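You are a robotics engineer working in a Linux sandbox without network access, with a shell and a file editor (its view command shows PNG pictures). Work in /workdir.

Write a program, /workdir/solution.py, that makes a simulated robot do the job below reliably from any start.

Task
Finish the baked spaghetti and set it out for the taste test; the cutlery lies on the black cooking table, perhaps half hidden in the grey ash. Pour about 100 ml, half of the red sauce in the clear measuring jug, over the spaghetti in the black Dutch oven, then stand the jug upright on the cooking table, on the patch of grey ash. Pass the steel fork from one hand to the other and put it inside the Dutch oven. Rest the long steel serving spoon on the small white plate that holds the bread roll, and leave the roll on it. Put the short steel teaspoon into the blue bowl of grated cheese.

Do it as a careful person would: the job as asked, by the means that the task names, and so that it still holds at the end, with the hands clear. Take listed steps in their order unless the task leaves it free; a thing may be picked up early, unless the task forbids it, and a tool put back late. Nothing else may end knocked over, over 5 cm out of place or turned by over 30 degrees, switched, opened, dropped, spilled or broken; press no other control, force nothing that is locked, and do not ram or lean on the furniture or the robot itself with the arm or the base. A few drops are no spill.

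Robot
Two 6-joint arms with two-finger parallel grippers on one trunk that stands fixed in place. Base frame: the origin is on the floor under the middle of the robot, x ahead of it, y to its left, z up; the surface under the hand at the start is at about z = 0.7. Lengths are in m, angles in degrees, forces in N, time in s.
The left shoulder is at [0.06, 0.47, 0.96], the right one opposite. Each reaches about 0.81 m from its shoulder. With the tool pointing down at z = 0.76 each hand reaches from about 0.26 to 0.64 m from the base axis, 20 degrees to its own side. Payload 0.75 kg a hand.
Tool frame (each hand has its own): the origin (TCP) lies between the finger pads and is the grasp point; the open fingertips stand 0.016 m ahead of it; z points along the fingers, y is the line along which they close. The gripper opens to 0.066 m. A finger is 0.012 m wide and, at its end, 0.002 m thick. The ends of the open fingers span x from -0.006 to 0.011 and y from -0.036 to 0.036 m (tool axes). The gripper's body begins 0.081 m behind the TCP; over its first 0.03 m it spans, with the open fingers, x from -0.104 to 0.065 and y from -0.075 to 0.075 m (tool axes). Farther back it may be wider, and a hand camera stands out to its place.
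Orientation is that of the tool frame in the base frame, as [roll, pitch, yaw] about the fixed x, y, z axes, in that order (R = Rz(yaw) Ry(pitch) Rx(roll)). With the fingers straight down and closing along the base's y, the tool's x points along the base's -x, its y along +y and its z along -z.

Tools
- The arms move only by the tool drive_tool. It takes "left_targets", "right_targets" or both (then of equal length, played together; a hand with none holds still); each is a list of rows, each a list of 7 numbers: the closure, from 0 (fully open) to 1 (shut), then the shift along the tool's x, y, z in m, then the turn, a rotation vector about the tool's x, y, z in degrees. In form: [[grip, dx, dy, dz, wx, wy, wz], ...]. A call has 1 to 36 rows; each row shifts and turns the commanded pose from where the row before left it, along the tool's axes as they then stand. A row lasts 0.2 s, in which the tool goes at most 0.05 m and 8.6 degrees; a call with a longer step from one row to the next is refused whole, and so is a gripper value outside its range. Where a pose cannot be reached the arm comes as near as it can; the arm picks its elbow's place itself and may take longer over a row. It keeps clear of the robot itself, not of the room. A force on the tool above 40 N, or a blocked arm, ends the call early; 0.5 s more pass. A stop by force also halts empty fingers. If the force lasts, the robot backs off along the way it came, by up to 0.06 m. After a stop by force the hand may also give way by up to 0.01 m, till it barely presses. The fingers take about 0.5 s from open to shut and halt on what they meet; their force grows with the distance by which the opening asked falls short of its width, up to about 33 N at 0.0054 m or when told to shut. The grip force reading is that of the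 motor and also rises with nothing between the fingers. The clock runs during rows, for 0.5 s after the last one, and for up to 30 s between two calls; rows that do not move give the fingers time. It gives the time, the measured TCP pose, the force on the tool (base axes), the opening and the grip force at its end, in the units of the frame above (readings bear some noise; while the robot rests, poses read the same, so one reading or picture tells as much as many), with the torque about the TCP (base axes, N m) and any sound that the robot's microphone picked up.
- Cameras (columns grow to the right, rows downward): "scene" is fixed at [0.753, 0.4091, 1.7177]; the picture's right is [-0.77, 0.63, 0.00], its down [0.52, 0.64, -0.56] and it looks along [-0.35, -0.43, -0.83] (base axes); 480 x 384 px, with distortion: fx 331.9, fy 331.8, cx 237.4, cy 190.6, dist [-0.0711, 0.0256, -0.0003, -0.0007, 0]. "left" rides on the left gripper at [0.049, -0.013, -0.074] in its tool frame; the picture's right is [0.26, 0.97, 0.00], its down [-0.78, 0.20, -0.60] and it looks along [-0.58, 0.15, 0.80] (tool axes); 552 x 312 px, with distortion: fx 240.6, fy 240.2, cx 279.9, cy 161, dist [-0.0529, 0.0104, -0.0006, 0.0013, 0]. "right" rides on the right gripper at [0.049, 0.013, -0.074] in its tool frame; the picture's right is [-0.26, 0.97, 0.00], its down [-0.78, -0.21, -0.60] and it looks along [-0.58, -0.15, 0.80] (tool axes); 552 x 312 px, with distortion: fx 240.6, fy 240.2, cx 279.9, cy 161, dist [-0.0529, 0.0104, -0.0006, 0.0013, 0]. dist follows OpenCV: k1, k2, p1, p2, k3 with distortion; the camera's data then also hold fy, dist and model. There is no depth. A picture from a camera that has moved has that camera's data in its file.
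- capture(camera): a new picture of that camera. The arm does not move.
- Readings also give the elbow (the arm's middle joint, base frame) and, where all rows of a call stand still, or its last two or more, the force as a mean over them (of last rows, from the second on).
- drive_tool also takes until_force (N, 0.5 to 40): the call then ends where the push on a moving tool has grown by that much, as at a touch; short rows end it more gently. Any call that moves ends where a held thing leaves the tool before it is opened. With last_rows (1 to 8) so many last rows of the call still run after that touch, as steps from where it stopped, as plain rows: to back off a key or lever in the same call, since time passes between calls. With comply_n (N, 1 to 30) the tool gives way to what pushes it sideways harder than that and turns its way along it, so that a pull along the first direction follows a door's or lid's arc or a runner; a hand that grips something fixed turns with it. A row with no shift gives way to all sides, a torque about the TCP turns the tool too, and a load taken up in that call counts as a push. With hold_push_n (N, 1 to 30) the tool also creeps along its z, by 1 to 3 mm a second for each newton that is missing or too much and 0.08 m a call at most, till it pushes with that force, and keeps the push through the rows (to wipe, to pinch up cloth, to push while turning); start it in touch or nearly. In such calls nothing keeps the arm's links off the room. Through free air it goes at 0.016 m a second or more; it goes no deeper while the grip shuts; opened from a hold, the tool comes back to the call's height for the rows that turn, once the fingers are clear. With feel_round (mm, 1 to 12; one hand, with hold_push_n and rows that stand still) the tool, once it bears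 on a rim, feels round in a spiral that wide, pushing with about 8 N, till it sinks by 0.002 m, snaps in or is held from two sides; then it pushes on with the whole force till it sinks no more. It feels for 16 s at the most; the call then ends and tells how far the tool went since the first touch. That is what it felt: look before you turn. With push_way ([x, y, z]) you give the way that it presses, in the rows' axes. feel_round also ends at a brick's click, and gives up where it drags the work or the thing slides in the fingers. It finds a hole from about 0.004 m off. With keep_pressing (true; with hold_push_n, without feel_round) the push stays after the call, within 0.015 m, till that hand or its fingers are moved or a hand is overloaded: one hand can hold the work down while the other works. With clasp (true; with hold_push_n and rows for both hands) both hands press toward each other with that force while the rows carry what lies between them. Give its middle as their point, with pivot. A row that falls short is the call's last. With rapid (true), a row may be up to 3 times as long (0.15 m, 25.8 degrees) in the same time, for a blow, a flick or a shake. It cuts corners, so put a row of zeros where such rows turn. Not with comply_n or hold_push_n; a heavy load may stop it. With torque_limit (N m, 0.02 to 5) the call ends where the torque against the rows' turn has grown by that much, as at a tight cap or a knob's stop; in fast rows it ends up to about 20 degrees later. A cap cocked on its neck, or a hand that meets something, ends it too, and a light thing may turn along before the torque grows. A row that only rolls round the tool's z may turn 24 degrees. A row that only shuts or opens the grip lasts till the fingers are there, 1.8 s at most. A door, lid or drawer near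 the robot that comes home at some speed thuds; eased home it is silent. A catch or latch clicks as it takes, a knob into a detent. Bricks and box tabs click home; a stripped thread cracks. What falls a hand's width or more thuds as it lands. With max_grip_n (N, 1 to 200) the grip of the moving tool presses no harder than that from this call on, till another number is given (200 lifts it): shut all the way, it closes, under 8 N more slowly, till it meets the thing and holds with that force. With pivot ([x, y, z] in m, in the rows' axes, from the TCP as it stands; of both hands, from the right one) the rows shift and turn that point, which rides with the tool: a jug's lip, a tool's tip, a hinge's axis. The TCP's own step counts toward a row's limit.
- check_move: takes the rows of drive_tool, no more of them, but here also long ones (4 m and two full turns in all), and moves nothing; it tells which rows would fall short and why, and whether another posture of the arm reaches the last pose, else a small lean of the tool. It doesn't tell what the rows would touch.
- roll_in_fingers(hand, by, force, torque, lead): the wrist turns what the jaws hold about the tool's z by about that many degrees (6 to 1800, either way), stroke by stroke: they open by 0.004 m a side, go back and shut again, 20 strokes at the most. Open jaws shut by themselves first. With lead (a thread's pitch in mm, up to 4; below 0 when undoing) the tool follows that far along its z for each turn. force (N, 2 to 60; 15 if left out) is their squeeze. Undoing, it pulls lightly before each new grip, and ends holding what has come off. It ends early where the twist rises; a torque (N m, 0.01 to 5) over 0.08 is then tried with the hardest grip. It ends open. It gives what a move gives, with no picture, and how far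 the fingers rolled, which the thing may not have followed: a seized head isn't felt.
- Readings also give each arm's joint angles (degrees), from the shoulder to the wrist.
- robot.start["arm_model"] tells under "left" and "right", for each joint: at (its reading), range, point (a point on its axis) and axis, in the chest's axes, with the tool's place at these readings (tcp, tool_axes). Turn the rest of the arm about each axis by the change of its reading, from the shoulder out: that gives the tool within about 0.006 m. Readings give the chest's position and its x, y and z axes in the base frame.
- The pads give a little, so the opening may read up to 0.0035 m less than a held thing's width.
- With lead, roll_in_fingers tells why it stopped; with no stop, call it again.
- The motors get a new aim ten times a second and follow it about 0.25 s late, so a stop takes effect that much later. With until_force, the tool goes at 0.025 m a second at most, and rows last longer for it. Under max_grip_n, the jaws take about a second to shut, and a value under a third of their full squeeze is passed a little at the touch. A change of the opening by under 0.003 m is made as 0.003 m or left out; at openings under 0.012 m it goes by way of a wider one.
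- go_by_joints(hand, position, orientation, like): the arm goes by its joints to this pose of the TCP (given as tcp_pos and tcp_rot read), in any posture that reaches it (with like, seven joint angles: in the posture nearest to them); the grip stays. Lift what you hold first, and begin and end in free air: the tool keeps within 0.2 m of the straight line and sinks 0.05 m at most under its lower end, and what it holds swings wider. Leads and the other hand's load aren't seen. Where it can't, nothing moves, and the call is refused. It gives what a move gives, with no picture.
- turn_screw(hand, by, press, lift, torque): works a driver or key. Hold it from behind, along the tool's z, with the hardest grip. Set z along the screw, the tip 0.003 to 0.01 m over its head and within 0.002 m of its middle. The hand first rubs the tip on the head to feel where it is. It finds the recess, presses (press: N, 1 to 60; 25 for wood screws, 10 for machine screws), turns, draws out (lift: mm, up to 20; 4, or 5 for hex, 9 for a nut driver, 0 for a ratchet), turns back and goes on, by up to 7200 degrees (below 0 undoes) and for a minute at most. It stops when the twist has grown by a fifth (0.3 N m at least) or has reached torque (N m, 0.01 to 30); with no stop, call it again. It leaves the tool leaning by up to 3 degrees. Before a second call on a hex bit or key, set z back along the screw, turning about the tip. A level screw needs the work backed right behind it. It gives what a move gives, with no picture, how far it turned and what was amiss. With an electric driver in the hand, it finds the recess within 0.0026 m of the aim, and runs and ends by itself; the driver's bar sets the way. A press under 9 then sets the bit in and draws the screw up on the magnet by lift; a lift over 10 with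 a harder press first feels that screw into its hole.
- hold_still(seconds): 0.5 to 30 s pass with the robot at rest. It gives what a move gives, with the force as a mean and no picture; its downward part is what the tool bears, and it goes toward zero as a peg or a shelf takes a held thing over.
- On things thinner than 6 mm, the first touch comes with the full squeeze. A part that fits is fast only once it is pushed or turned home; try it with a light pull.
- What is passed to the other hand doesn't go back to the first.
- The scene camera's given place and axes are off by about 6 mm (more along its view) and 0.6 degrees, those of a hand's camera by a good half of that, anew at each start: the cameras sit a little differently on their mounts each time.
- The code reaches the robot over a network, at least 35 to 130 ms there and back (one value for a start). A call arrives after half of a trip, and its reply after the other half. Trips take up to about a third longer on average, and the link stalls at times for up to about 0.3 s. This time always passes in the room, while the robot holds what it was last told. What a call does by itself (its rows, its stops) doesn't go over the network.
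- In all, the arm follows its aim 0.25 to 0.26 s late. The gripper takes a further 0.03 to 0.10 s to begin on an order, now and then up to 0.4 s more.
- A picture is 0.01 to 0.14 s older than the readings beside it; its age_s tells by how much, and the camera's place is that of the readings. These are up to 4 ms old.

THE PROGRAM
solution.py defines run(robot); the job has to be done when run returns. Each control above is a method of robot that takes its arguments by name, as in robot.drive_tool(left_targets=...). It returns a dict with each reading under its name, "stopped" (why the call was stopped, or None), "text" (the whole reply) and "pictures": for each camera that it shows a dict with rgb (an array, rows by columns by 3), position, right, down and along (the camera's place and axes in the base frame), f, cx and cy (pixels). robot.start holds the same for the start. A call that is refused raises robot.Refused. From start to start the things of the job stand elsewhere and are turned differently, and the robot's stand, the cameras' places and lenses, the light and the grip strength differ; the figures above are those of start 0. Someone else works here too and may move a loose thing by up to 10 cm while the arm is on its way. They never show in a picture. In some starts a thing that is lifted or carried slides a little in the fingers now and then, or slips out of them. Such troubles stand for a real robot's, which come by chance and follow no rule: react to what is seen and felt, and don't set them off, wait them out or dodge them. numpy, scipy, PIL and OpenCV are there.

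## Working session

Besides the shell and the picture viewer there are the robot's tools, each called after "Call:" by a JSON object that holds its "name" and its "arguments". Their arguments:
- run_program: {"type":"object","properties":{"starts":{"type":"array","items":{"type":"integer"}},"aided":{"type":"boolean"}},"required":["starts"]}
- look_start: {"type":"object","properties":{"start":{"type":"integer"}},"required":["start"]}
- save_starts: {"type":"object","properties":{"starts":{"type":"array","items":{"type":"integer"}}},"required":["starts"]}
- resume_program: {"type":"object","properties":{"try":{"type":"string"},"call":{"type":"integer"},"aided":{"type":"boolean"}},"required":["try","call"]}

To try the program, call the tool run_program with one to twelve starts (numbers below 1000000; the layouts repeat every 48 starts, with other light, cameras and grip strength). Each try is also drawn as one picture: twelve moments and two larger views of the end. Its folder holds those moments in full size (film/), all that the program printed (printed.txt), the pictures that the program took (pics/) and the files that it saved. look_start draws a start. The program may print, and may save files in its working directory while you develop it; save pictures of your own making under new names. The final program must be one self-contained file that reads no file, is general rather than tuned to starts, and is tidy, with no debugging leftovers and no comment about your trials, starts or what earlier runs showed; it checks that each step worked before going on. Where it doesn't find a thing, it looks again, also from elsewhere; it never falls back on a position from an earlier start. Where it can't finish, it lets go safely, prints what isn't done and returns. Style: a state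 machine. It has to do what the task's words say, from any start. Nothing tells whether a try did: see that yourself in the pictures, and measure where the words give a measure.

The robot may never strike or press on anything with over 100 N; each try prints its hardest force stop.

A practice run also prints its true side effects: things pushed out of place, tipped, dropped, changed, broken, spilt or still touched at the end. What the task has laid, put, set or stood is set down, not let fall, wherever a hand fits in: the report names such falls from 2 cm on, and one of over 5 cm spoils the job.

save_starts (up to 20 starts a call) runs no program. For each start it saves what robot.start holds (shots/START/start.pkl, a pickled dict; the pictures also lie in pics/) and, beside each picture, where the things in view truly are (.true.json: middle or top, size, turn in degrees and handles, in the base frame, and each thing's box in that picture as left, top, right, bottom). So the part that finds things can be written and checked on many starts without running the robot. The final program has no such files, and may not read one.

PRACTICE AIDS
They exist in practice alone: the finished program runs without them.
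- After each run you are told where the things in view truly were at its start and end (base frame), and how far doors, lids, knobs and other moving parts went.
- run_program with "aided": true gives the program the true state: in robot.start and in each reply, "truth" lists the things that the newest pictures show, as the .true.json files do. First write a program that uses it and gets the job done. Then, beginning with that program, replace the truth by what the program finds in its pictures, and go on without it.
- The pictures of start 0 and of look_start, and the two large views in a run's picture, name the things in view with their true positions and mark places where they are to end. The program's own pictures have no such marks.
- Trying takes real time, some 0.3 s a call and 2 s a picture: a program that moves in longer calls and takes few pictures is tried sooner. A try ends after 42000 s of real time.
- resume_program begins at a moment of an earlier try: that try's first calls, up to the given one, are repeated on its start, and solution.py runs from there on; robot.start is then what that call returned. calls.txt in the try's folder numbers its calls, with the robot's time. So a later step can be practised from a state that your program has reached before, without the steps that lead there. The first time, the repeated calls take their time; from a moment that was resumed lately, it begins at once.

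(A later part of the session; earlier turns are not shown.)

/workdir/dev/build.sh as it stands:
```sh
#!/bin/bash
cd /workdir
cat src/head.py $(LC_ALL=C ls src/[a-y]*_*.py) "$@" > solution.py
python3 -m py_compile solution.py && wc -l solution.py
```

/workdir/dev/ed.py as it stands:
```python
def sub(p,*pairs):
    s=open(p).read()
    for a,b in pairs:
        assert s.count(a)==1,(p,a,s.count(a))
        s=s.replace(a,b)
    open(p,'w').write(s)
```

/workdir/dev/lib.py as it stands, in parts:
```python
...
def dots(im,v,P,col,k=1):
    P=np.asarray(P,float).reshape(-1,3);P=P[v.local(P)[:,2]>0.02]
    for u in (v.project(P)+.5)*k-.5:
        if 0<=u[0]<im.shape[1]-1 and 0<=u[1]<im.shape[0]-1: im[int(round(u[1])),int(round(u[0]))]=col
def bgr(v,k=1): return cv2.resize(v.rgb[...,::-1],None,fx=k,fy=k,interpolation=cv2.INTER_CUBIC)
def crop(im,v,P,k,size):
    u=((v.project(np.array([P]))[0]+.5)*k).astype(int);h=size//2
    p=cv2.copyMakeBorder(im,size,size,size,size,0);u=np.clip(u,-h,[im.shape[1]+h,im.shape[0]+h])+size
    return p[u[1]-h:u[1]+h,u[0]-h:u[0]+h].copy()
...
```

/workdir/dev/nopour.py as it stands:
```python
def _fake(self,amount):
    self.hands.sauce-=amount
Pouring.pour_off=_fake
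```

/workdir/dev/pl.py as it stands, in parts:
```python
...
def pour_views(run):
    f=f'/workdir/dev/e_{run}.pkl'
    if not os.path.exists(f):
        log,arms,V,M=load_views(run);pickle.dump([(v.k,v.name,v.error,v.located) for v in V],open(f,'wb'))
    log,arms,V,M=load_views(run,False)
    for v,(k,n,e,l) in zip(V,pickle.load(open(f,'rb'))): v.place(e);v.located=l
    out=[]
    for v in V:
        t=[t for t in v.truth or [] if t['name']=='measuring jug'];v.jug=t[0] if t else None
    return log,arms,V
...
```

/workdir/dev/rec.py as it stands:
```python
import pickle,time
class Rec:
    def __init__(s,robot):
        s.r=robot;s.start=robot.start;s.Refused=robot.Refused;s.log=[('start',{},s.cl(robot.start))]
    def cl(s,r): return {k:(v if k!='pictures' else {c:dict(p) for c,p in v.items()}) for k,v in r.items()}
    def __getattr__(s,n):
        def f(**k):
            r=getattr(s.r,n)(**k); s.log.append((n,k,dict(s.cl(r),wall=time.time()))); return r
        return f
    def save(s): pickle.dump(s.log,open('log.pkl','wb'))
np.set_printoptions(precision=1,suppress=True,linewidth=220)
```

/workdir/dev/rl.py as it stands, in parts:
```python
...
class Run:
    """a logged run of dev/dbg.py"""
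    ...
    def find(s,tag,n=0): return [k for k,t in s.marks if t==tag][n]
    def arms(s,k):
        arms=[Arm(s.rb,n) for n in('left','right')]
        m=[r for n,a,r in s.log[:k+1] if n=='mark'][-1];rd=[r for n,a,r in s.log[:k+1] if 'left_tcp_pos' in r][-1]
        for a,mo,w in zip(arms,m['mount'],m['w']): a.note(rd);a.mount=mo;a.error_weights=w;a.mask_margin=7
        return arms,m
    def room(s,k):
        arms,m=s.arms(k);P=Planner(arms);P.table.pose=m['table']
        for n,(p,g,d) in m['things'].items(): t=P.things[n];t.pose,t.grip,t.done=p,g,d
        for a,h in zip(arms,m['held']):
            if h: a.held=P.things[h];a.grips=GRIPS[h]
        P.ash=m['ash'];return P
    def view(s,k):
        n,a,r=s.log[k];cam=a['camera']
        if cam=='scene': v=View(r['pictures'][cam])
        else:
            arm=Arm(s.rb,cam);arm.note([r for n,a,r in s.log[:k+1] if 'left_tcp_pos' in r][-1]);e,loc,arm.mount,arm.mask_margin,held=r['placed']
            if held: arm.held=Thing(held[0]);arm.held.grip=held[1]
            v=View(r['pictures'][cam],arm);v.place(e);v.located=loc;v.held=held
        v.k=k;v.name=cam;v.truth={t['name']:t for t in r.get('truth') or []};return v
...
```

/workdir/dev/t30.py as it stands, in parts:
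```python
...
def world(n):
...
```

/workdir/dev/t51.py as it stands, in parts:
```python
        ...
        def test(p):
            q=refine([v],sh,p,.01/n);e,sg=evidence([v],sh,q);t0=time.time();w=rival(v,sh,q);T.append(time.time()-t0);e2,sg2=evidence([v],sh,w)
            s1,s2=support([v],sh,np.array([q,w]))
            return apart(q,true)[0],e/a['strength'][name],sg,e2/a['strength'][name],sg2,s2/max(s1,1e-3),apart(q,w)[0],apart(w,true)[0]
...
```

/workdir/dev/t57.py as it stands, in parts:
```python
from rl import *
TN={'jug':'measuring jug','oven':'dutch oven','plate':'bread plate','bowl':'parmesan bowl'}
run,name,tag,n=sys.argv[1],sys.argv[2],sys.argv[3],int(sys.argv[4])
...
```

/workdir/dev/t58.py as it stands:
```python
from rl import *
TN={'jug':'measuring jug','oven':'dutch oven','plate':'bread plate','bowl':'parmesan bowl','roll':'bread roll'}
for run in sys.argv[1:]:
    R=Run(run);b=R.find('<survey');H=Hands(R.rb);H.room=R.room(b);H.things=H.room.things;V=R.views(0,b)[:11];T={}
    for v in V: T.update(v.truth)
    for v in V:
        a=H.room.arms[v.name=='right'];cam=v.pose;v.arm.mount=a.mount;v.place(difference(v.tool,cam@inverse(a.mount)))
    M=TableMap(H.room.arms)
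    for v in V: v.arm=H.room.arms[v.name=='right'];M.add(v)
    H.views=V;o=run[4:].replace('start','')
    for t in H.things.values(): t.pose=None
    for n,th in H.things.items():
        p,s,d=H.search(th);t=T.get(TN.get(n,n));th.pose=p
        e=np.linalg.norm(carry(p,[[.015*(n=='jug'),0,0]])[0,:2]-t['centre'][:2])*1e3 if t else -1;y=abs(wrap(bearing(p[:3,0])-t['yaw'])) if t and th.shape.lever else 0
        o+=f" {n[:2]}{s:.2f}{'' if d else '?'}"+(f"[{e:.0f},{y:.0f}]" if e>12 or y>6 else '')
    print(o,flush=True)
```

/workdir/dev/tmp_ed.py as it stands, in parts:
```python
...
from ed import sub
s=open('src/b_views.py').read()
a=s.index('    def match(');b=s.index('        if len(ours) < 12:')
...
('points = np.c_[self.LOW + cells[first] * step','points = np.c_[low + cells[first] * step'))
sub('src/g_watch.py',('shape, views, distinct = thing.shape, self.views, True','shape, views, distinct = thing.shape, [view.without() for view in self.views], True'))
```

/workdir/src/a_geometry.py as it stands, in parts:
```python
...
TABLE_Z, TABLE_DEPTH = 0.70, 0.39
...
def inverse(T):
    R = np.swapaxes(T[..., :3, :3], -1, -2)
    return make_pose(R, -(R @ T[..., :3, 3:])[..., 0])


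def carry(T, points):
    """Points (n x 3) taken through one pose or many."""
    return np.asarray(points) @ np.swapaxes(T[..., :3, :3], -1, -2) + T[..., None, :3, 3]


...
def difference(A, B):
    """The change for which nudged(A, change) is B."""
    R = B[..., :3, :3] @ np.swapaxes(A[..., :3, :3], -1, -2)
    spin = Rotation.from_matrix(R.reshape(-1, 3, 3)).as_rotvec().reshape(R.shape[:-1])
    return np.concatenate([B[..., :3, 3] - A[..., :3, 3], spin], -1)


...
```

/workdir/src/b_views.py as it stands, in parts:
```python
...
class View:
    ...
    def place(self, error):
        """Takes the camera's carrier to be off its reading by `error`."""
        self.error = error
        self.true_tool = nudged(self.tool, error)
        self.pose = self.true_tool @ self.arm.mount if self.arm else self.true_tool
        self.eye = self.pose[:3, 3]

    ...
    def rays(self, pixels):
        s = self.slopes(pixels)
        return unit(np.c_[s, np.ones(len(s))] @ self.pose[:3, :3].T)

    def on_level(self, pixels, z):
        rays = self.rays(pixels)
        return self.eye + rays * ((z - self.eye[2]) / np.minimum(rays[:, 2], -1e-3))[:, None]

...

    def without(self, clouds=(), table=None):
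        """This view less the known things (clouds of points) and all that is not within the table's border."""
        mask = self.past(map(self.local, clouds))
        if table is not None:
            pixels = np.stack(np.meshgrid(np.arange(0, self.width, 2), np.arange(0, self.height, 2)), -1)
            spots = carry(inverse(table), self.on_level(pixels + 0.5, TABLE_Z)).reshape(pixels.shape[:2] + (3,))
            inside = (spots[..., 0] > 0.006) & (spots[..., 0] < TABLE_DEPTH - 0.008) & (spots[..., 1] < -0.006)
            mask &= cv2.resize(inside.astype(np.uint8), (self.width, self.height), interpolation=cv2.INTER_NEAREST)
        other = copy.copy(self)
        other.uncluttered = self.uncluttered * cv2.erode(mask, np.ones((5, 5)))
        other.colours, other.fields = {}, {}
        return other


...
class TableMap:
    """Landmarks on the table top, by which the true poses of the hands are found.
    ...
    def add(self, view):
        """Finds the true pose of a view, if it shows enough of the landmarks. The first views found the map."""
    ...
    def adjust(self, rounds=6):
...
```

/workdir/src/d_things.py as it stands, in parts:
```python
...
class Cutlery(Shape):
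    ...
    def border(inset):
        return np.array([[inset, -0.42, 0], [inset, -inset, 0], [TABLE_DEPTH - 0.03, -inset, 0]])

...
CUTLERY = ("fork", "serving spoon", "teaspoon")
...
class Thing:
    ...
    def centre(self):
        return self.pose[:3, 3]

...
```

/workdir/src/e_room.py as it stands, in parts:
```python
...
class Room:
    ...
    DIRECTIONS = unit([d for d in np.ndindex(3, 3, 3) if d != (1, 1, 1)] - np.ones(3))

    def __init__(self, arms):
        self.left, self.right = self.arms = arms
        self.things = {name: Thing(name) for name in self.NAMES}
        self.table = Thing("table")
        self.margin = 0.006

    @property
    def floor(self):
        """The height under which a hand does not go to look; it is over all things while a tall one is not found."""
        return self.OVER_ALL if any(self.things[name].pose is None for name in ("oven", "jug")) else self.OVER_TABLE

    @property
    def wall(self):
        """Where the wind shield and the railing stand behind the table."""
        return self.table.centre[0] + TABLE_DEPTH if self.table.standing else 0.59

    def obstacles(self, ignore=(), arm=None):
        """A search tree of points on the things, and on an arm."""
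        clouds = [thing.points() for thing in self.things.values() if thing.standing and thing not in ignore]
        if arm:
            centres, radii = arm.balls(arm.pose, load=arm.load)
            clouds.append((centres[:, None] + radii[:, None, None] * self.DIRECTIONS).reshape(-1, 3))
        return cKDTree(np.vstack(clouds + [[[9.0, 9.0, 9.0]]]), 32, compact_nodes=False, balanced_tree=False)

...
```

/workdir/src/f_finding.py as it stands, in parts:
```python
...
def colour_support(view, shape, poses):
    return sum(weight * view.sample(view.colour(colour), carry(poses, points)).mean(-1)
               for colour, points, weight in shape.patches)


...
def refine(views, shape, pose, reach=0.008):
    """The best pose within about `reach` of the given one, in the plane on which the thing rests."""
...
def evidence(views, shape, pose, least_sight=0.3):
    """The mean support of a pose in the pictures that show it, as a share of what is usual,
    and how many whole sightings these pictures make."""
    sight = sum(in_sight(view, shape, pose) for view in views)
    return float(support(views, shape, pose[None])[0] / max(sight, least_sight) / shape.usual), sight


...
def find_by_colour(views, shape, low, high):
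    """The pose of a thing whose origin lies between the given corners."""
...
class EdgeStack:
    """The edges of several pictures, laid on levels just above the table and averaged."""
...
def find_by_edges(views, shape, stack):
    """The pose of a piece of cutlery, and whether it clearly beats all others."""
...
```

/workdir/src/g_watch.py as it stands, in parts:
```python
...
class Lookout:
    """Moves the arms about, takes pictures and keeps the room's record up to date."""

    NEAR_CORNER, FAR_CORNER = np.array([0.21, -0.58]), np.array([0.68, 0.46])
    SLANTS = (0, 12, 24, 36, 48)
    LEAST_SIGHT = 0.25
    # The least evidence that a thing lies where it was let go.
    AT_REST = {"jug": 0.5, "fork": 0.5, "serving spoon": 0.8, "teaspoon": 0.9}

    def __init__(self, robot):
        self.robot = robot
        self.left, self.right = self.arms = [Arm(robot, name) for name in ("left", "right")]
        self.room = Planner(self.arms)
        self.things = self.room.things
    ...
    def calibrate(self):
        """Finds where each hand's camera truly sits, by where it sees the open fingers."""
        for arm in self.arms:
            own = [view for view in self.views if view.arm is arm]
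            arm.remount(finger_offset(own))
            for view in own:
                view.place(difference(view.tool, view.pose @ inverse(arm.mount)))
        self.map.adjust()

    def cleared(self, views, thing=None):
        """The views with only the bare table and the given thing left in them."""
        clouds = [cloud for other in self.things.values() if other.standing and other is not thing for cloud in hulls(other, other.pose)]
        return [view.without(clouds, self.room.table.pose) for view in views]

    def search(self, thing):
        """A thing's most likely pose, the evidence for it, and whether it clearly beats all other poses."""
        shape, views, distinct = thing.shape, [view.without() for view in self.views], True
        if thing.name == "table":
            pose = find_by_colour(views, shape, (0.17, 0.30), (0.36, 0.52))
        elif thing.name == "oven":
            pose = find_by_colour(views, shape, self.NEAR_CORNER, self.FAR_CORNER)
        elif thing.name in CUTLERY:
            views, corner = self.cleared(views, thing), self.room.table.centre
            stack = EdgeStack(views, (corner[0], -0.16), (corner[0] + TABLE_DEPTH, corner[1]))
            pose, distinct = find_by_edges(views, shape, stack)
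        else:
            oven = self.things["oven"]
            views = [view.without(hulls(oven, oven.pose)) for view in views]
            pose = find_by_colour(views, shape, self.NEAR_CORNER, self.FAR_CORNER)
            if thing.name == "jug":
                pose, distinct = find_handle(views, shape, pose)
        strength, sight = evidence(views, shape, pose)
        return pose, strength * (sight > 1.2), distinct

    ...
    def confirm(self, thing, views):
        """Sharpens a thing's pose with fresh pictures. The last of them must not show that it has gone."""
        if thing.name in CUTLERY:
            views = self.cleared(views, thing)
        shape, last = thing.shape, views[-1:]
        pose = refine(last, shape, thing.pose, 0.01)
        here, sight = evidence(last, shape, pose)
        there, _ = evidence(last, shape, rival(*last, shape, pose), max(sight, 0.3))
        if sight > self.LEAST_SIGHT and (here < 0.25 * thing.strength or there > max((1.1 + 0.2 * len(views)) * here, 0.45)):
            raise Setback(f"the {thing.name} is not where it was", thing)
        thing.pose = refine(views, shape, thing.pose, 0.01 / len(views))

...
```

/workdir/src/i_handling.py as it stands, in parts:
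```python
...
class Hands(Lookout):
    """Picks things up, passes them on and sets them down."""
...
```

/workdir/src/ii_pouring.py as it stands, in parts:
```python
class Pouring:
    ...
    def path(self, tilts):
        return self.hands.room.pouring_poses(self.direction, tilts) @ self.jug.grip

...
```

```bash
cd /workdir && export OMP_NUM_THREADS=1 OPENBLAS_NUM_THREADS=1 && python3 - <<'EOF'
import sys; sys.path.insert(0,'/workdir/dev')
from ed import sub
sub('src/g_watch.py',
("(here < 0.25 * thing.strength or there > max((1.1 + 0.2 * len(views)) * here, 0.45))","(here < 0.3 * thing.strength or there > (1.1 + 0.2 * len(views)) * here)"),
("LEAST_SIGHT = 0.25","LEAST_SIGHT = 0.2"))
EOF
cat runs/022_start41/printed.txt | cut -c1-200 | tail -12; python3 dev/t57.py 022_start41 bowl seek 0 3 | cut -c1-200; (python3 dev/t30.py $(seq 0 2 47) > /tmp/p0.txt 2>&1 &  python3 dev/t30.py $(seq 1 2 47) > /tmp/p1.txt 2>&1; wait) ; sort -n /tmp/p0.txt /tmp/p1.txt | cut -c1-170
```

```text
LAY_CUTLERY: the bowl is not where it was
SEEK: the bowl was not found
SURVEY: the bowl was not found
SURVEY: the jug was not found
SURVEY: the jug was not found
Not done: placing the teaspoon
su maro maro taju taju po stju stju tafo pafo lacu lacu lacu re se re su re su re su re fi left 109 keep 107 real 1307
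{'name': 'parmesan bowl', 'centre': [0.573, 0.328, 0.728], 'size': [0.108, 0.105, 0.056], 'yaw': 83.0, 'tilt': 0, 'foot_top_z': [0.7, 0.756]} 7
3 l 1 best 0.00 True [579. 318.] 0 true [0.98, 1.09] last [0.96, 0.29]
4 r 0 best 0.00 True [ 207. -387.] 0 true [0.65, 2.11] last [0.31, 1.0]
5 r 0 best 0.00 True [ 207. -387.] 0 true [0.65, 2.11] last [0.0, 0.0]
6 r 0 best 0.00 True [210. -52.] 0 true [0.65, 2.11] last [0.0, 0.0]
7 r 0 best 0.00 True [210. 204.] 0 true [0.65, 2.11] last [0.0, 0.0]
 0 as-ser:l1 [8] pour2 mid:r0 ash8 d34 fork1h4 ser:l6 tea:l1 12+2s
 1 as-ser:l0 as-tea:l1 [6] pour3 mid:r0 ash6 d34 fork1h4 ser:l6 tea:l3 21+2s
 2 as-ser:l1 [8] pour2 mid:r0 ash8 d34 fork0h4 ser:l5 tea:l0 11+2s
 3 as-for:l3 [6] pour3 mid:r0 ash6 d21 fork0h4 ser:l6 tea:l1 11+2s
 4 [10] pour1 mid:r0 ash10 d64 fork0h3 ser:l5 tea:l1 7+2s
 5 as-tea:l1 [6] pour3 mid:r0 ash6 d34 fork0h3 ser:l5 tea:l3 14+2s
 6 as-tea:l1 [8] pour2 mid:r0 ash8 d21 fork0h3 ser:l8 tea:l3 8+2s
 7 as-ser:l2 [7] pour3 mid:r0 ash7 d30 fork0h3 ser:l5 tea:l1 11+2s
 8 as-ser:l7 [8] pour2 mid:r1 ash8 d64 fork0h3 ser:r6 tea:l0 7+2s
 9 [inf] pour2 mid:r1 REPLAN as-ser:l4 [8] ash8 d34 fork0h3 ser:r5 tea:l2 8+11s
10 [8] pour3 mid:r0 ash8 d42 fork0h3 ser:l5 tea:l2 1+2s
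11 as-ser:l0 [8] pour3 mid:r0 ash8 d34 fork0h3 ser:l5 tea:l4 11+2s
12 as-for:l3 as-tea:l1 [7] pour1 mid:r0 ash7 d34 fork0h3 via:l11 ser:l5 tea:l2 15+3s
13 as-ser:l2 as-tea:l1 [9] pour2 mid:r0 ash9 d34 fork1h4 ser:l4 tea:l3 21+2s
14 as-ser:l1 [6] pour3 mid:r0 ash6 d15 fork1h4 ser:l6 tea:l0 12+2s
15 as-ser:l1 as-tea:l4 [6] prejug:l2 pour2 mid:r0 ash6 d34 fork1h4 ser:l5 tea:l0 21+2s
16 [12] pour2 mid:r0 ash12 d54 fork1h4 ser:l4 via:l4 tea:l3 12+3s
17 as-ser:l0 [9] prejug:l2 pour2 mid:r0 ash9 d67 fork1h4 ser:l3 tea:l3 15+2s
18 as-ser:l4 [18] pour3 mid:r0 ash18 d75 fork0h4 ser:l5 tea:l2 6+2s
19 as-ser:l1 [8] prejug:l2 pour2 mid:r0 ash8 d21 fork1h4 ser:l4 tea:l3 12+2s
20 as-tea:l1 [7] pour3 mid:r0 ash7 d45 fork2h4 ser:l5 tea:l3 11+2s
21 as-tea:l1 [7] pour3 mid:r0 ash7 d34 fork1h4 ser:l5 tea:l1 12+2s
22 as-for:l0 [8] pour2 mid:r0 ash8 d64 fork0h3 ser:l4 tea:l1 13+2s
23 as-ser:l4 [10] pour2 mid:r1 ash10 d76 fork1h3 ser:r5 tea:l3 9+2s
24 [13] pour3 mid:r0 ash13 d42 fork2h3 ser:l6 tea:l5 1+2s
25 [10] pour3 mid:r0 ash10 d21 fork0h3 ser:l7 tea:l6 1+2s
26 as-tea:l1 [7] pour2 mid:r0 ash7 d34 fork0h3 via:l11 ser:l5 tea:l0 8+3s
27 as-ser:l0 [10] pour2 mid:r0 ash10 d42 fork0h4 ser:l7 tea:l3 13+2s
28 as-ser:l4 as-tea:l1 [9] pour2 mid:r0 ash10 d45 fork0h3 ser:r6 tea:l5 12+2s
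29 as-ser:l1 [8] pour3 mid:r0 ash8 d0 fork1h4 via:l8 ser:l4 via:l5 tea:l2 11+4s
30 as-tea:l1 [6] pour2 mid:r0 ash6 d34 fork1h4 ser:l5 tea:l1 14+2s
31 as-tea:l0 [9] prejug:l2 pour2 mid:r0 ash9 d30 fork0h3 ser:l7 tea:l5 8+2s
32 as-tea:l1 [6] pour2 mid:r0 ash6 d30 fork0h4 ser:l6 tea:l2 12+2s
33 [13] prejug:l2 pour2 mid:r0 ash13 d76 fork0h3 ser:l7 tea:l4 2+2s
34 as-tea:l0 [6] pour3 mid:r0 ash6 d34 fork1h4 ser:l5 tea:l3 14+2s
35 as-ser:l0 [9] pour3 mid:r0 ash9 d30 fork1h4 via:l8 ser:l4 tea:l3 12+3s
36 as-ser:l0 as-tea:l0 [6] prejug:l2 pour2 mid:r0 ash6 d21 fork0h4 ser:l6 tea:l2 21+2s
37 as-tea:l1 [8] pour3 mid:r0 ash8 d21 fork0h4 ser:l6 tea:l2 11+2s
38 as-tea:l2 [9] pour3 mid:r0 ash9 d34 fork1h4 ser:l8 tea:l4 10+2s
39 as-ser:l3 as-tea:l1 [6] pour1 mid:r0 ash6 d30 fork0h3 via:l8 ser:l5 via:l4 tea:l2 15+3s
40 as-tea:l1 [7] pour2 mid:r0 ash7 d30 fork0h4 ser:l6 tea:l2 11+2s
41 as-tea:l1 [6] prejug:l2 pour2 mid:r0 ash6 d47 fork0h3 ser:l4 tea:l3 13+2s
42 as-ser:l0 [12] pour2 mid:r0 ash12 d34 fork0h3 ser:l7 tea:l5 6+2s
43 as-ser:l1 as-tea:l1 [8] pour2 mid:r0 ash8 d21 fork1h4 ser:l8 tea:l2 17+2s
44 as-tea:l2 [9] prejug:l2 pour2 mid:r0 ash9 d62 fork1h3 ser:l4 tea:l2 14+2s
45 as-tea:l2 [8] pour3 mid:r0 ash8 d75 fork1h4 ser:l5 tea:l2 9+2s
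46 [9] pour2 mid:r0 ash9 d54 fork0h3 ser:l5 tea:l2 1+2s
47 as-tea:l1 [8] pour3 mid:r0 ash8 d34 fork1h4 ser:l8 tea:l4 10+2s
```

```bash
cd /workdir && export OMP_NUM_THREADS=1 OPENBLAS_NUM_THREADS=1 && cat > /tmp/q.py <<'EOF'
import sys; sys.path.insert(0,'/workdir/dev')
from t30 import *
D={}
for n in range(48):
    P,_,_=world(n)
    for k,t in P.things.items():
        if t.pose is not None: D.setdefault(k,[]).append(np.r_[t.centre[:2],t.centre[:2]-P.table.centre[:2]])
for k,v in D.items(): v=np.array(v)*1e3;print(k,len(v),v.min(0).round(),v.max(0).round())
EOF
python3 /tmp/q.py
```

```text
oven 48 [ 361. -449.  132. -814.] [ 524. -236.  224. -682.]
plate 48 [ 480.  -50.  280. -410.] [ 580.   50.  280. -410.]
roll 48 [ 480.  -50.  280. -410.] [ 580.   50.  280. -410.]
bowl 48 [ 472.  212.  222. -198.] [646. 402. 346. -40.]
jug 48 [ 261.  -80.   51. -467.] [ 399.   60.  117. -355.]
serving spoon 48 [ 322.   60.  114. -300.] [ 566.  230.  266. -220.]
fork 48 [ 284.  214.   35. -196.] [504. 434. 204. -20.]
teaspoon 48 [ 246.  120.   46. -240.] [ 458.  334.  190. -101.]
```

```bash
cd /workdir && export OMP_NUM_THREADS=1 OPENBLAS_NUM_THREADS=1 && python3 - <<'EOF'
import sys; sys.path.insert(0,'/workdir/dev')
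from ed import sub
sub('src/g_watch.py',
('''        elif thing.name in CUTLERY:
            views, corner = self.cleared(views, thing), self.room.table.centre
            stack = EdgeStack(views, (corner[0], -0.16), (corner[0] + TABLE_DEPTH, corner[1]))
            pose, distinct = find_by_edges(views, shape, stack)
''','''        elif thing.name in CUTLERY:
            views = self.cleared(views, thing)
            pose, distinct = find_by_edges(views, shape, EdgeStack(views, *self.room.worktop))
'''),
('''            pose = find_by_colour(views, shape, self.NEAR_CORNER, self.FAR_CORNER)
            if thing.name == "jug":''','''            pose = find_by_colour(views, shape, *self.room.worktop)
            if thing.name == "jug":'''))
sub('src/e_room.py',
('''    def obstacles(self''','''    @property
    def worktop(self):
        """Two opposite corners of the table top to the left of the oven."""
        (x, y, _), oven = self.table.centre, self.things["oven"]
        return (x, oven.centre[1] + oven.shape.radius), (x + TABLE_DEPTH, y)

    def obstacles(self'''))
EOF
python3 dev/t57.py 022_start41 bowl seek 0 3 | cut -c1-200 | tail -5; dev/build.sh dev/rec.py dev/nopour.py dev/dbg.py
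```

```text
3 l 1 best 0.00 True [579. 318.] 0 true [0.98, 1.09] last [0.96, 0.29]
4 r 0 best 0.00 True [ 264. -248.] 0 true [0.65, 2.11] last [0.31, 1.0]
5 r 0 best 0.00 True [ 264. -248.] 0 true [0.65, 2.11] last [0.0, 0.0]
6 r 0 best 0.00 True [258. -60.] 0 true [0.65, 2.11] last [0.0, 0.0]
7 r 0 best 0.00 True [258. 284.] 0 true [0.65, 2.11] last [0.0, 0.0]
2314 solution.py
```

View /workdir/dev/v.png

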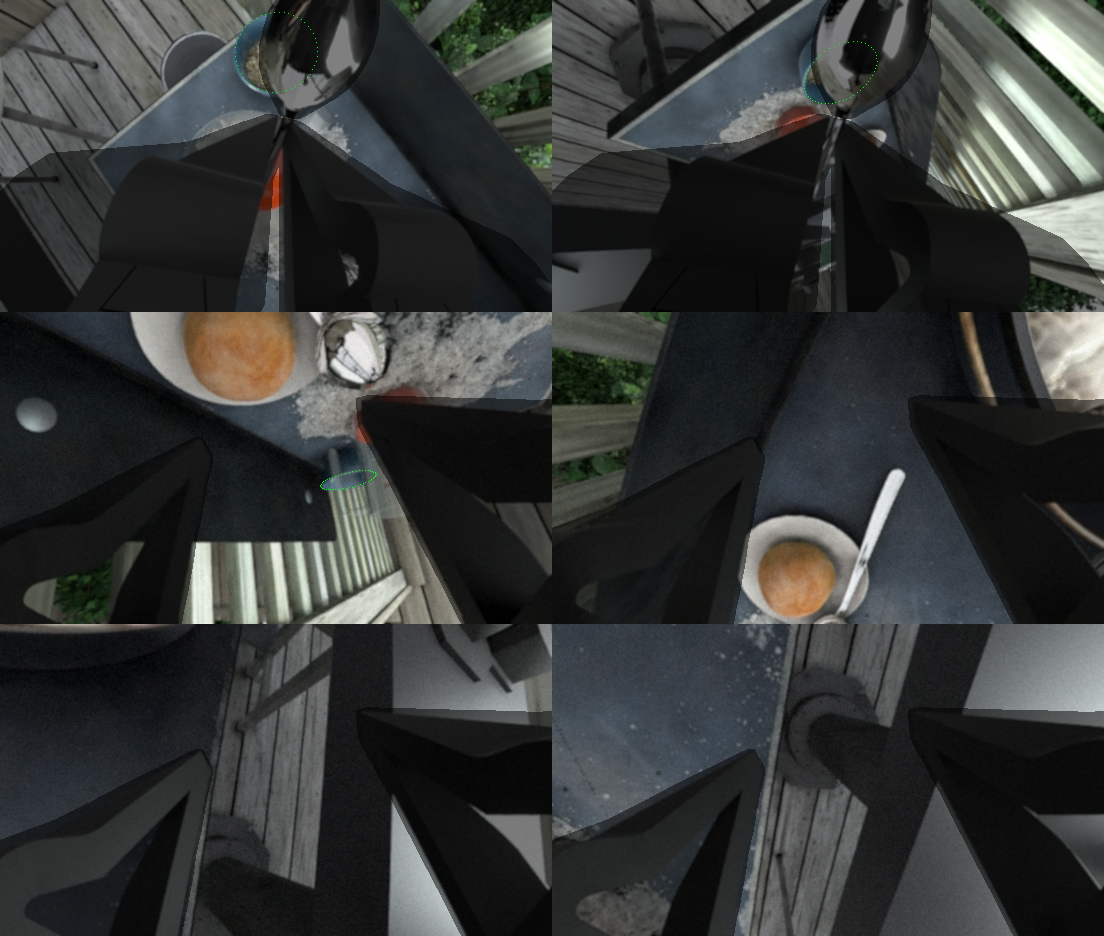

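```bash
cd /workdir && export OMP_NUM_THREADS=1 OPENBLAS_NUM_THREADS=1 && python3 - <<'EOF'
import sys; sys.path.insert(0,'/workdir/dev')
from ed import sub
sub('src/b_views.py',
('''    def without(self, clouds=(), table=None):
        """This view less the known things (clouds of points) and all that is not within the table's border."""
''','''    def where(self, test):
        """The mask of the pixels that pass a test, which is given every other one of them."""
        pixels = np.stack(np.meshgrid(np.arange(0, self.width, 2), np.arange(0, self.height, 2)), -1) + 0.5
        passed = test(pixels).reshape(pixels.shape[:2]).astype(np.uint8)
        return cv2.resize(passed, (self.width, self.height), interpolation=cv2.INTER_NEAREST)

    def downward(self):
        """This view less what it sees at a grazing angle."""
        other, steep = self.without([]), self.where(lambda pixels: self.rays(pixels)[:, 2] < -0.45)
        other.open_view, other.uncluttered = self.open_view * steep, self.uncluttered * steep
        return other

    def without(self, clouds, table=None):
        """This view less the known things (clouds of points) and all that is not within the table's border."""
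        def on_table(pixels):
            x, y, _ = carry(inverse(table), self.on_level(pixels, TABLE_Z)).T
            return (x > 0.006) & (x < TABLE_DEPTH - 0.008) & (y < -0.006)

'''),
('''            pixels = np.stack(np.meshgrid(np.arange(0, self.width, 2), np.arange(0, self.height, 2)), -1)
            spots = carry(inverse(table), self.on_level(pixels + 0.5, TABLE_Z)).reshape(pixels.shape[:2] + (3,))
            inside = (spots[..., 0] > 0.006) & (spots[..., 0] < TABLE_DEPTH - 0.008) & (spots[..., 1] < -0.006)
            mask &= cv2.resize(inside.astype(np.uint8), (self.width, self.height), interpolation=cv2.INTER_NEAREST)
''','''            mask &= self.where(on_table)
'''))
sub('src/g_watch.py',("[view.without() for view in self.views]","[view.downward() for view in self.views]"))
EOF
python3 dev/t57.py 022_start41 bowl seek 0 3 | cut -c1-200 | tail -5; (python3 dev/t58.py $(cd runs; ls -d 022_* | head -6) > /tmp/p0.txt & python3 dev/t58.py $(cd runs; ls -d 022_* | tail -6) > /tmp/p1.txt; wait); cat /tmp/p0.txt /tmp/p1.txt
```

```text
3 l 1 best 0.00 True [579. 318.] 0 true [0.98, 1.09] last [0.96, 0.29]
4 r 0 best 0.00 True [579. 318.] 0 true [0.65, 2.11] last [0.31, 1.0]
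5 r 0 best 0.00 True [579. 318.] 0 true [0.65, 2.11] last [0.0, 0.0]
6 r 0 best 0.00 True [579. 318.] 0 true [0.65, 2.11] last [0.0, 0.0]
7 r 0 best 0.00 True [579. 318.] 0 true [0.65, 2.11] last [0.0, 0.0]
1 ov1.21[17,0] pl0.93 ro0.80 bo1.18 ju1.09 se1.13 fo0.97 te0.92
10 ov0.95 pl0.78 ro0.82 bo0.53 ju0.81? se1.03 fo0.71 te0.82
11 ov1.29[14,0] pl0.88 ro0.80 bo1.21 ju1.13? se0.95 fo1.08 te0.73
13 ov1.02 pl1.02 ro0.87 bo1.41 ju0.86 se0.77? fo1.29 te1.09
14 ov1.08[13,0] pl1.00 ro0.93 bo1.04 ju1.05? se0.77 fo1.04 te1.05
29 ov1.17 pl1.04 ro0.92 bo1.10 ju1.19? se1.10 fo1.20 te0.87
3 ov1.09[24,0] pl0.93 ro0.78 bo1.20 ju1.04? se1.27 fo0.70 te1.18
41 ov1.12[21,0] pl0.89 ro0.90 bo1.19[13,0] ju0.89? se0.87 fo1.01 te0.78
5 ov1.09 pl0.97 ro0.84 bo1.28 ju1.13? se1.21 fo1.19 te0.98
7 ov1.05 pl0.96 ro0.86[13,0] bo1.11 ju0.99 se1.21 fo0.56? te0.91
8 ov1.22 pl0.80 ro0.72 bo1.08 ju1.08 se0.82 fo1.39 te1.47
9 ov1.05 pl0.91 ro0.75 bo1.13 ju0.96? se1.15 fo1.68 te1.01
```

```bash
cd /workdir && export OMP_NUM_THREADS=1 OPENBLAS_NUM_THREADS=1 && cat > dev/t63.py <<'EOF'
from rl import *
TN={'jug':'measuring jug','oven':'dutch oven','plate':'bread plate','bowl':'parmesan bowl'}
run,name=sys.argv[1:3]
R=Run(run);b=R.find('<survey');H=Hands(R.rb);H.room=R.room(b);H.things=H.room.things;V=R.views(0,b);th=H.things[name]
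for v in V[:11]:
    a=H.room.arms[v.name=='right'];cam=v.pose;v.arm.mount=a.mount;v.place(difference(v.tool,cam@inverse(a.mount)))
M=TableMap(H.room.arms)
for v in V: v.arm=H.room.arms[v.name=='right'];M.add(v)
V=[v.downward() for v in V];W=H.cleared(V,th) if name in CUTLERY else V;ims=[];q=refine(W,th.shape,th.pose)
print(len(V),'all',np.round(evidence(W,th.shape,q),2).tolist())
for k,v in enumerate(W):
    e,s=evidence([v],th.shape,q)
    if s>.1:
        print(k,v.name[0],int(v.located),f'e{e:.2f} s{s:.2f} col{colour_support(v,th.shape,q[None])[0] if th.shape.patches else 0:.2f} own{evidence([v],th.shape,refine([v],th.shape,q))[0]:.2f}')
        im=bgr(v,2);dots(im,v,carry(q,th.shape.outline),(0,255,0),2);ims.append(crop(im,v,carry(q,th.shape.outline).mean(0),2,270))
while len(ims)%4: ims.append(ims[0]*0)
cv2.imwrite('dev/v.png',np.vstack([np.hstack(ims[i:i+4]) for i in range(0,len(ims),4)]))
EOF
python3 dev/t63.py 022_start10 bowl
```

```text
16 all [0.72, 6.4]
0 l 1 e0.79 s0.74 col0.54 own0.82
1 l 0 e-0.37 s0.89 col-1.64 own-0.30
2 l 1 e0.84 s0.89 col0.58 own0.88
4 l 1 e0.84 s0.68 col0.50 own0.93
5 l 1 e0.40 s0.20 col0.08 own0.48
11 l 1 e1.08 s1.00 col1.09 own1.10
12 l 1 e1.00 s1.00 col1.19 own1.02
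13 l 1 e0.84 s1.00 col0.70 own0.86
```

View /workdir/dev/v.png

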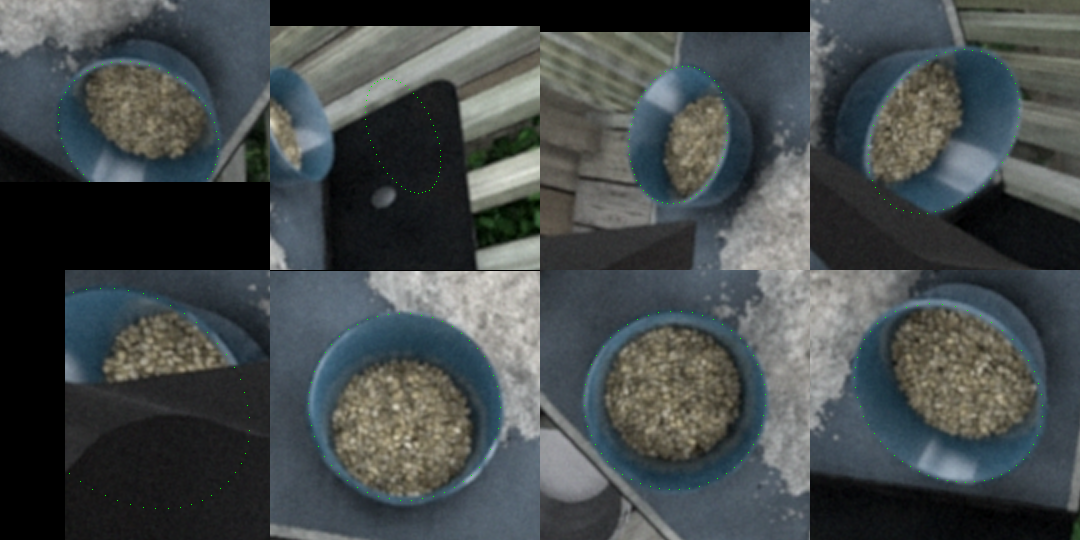

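```bash
cd /workdir && export OMP_NUM_THREADS=1 OPENBLAS_NUM_THREADS=1 && python3 - <<'EOF'
import sys; sys.path.insert(0,'/workdir/dev')
from ed import sub
sub('src/g_watch.py',
('''        self.map.adjust()
''','''        self.map.adjust()
        for view in self.views:
            if not view.located:
                view.place(view.basis @ view.arm.error_weights)
'''),
('''        """Finds where each hand's camera truly sits, by where it sees the open fingers."""''',
'''        """Finds where each hand's camera truly sits, by where it sees the open fingers, and corrects the views."""'''))
sub('dev/t63.py',("V=[v.downward()","[v.place(v.basis@v.arm.error_weights) for v in V if not v.located];V=[v.downward()"))
EOF
python3 dev/t63.py 022_start10 bowl | head -3;  dev/build.sh dev/rec.py dev/nopour.py dev/dbg.py
```

```text
16 all [0.86, 6.25]
0 l 1 e0.79 s0.74 col0.55 own0.82
1 l 0 e0.60 s0.74 col0.20 own0.95
2330 solution.py
```

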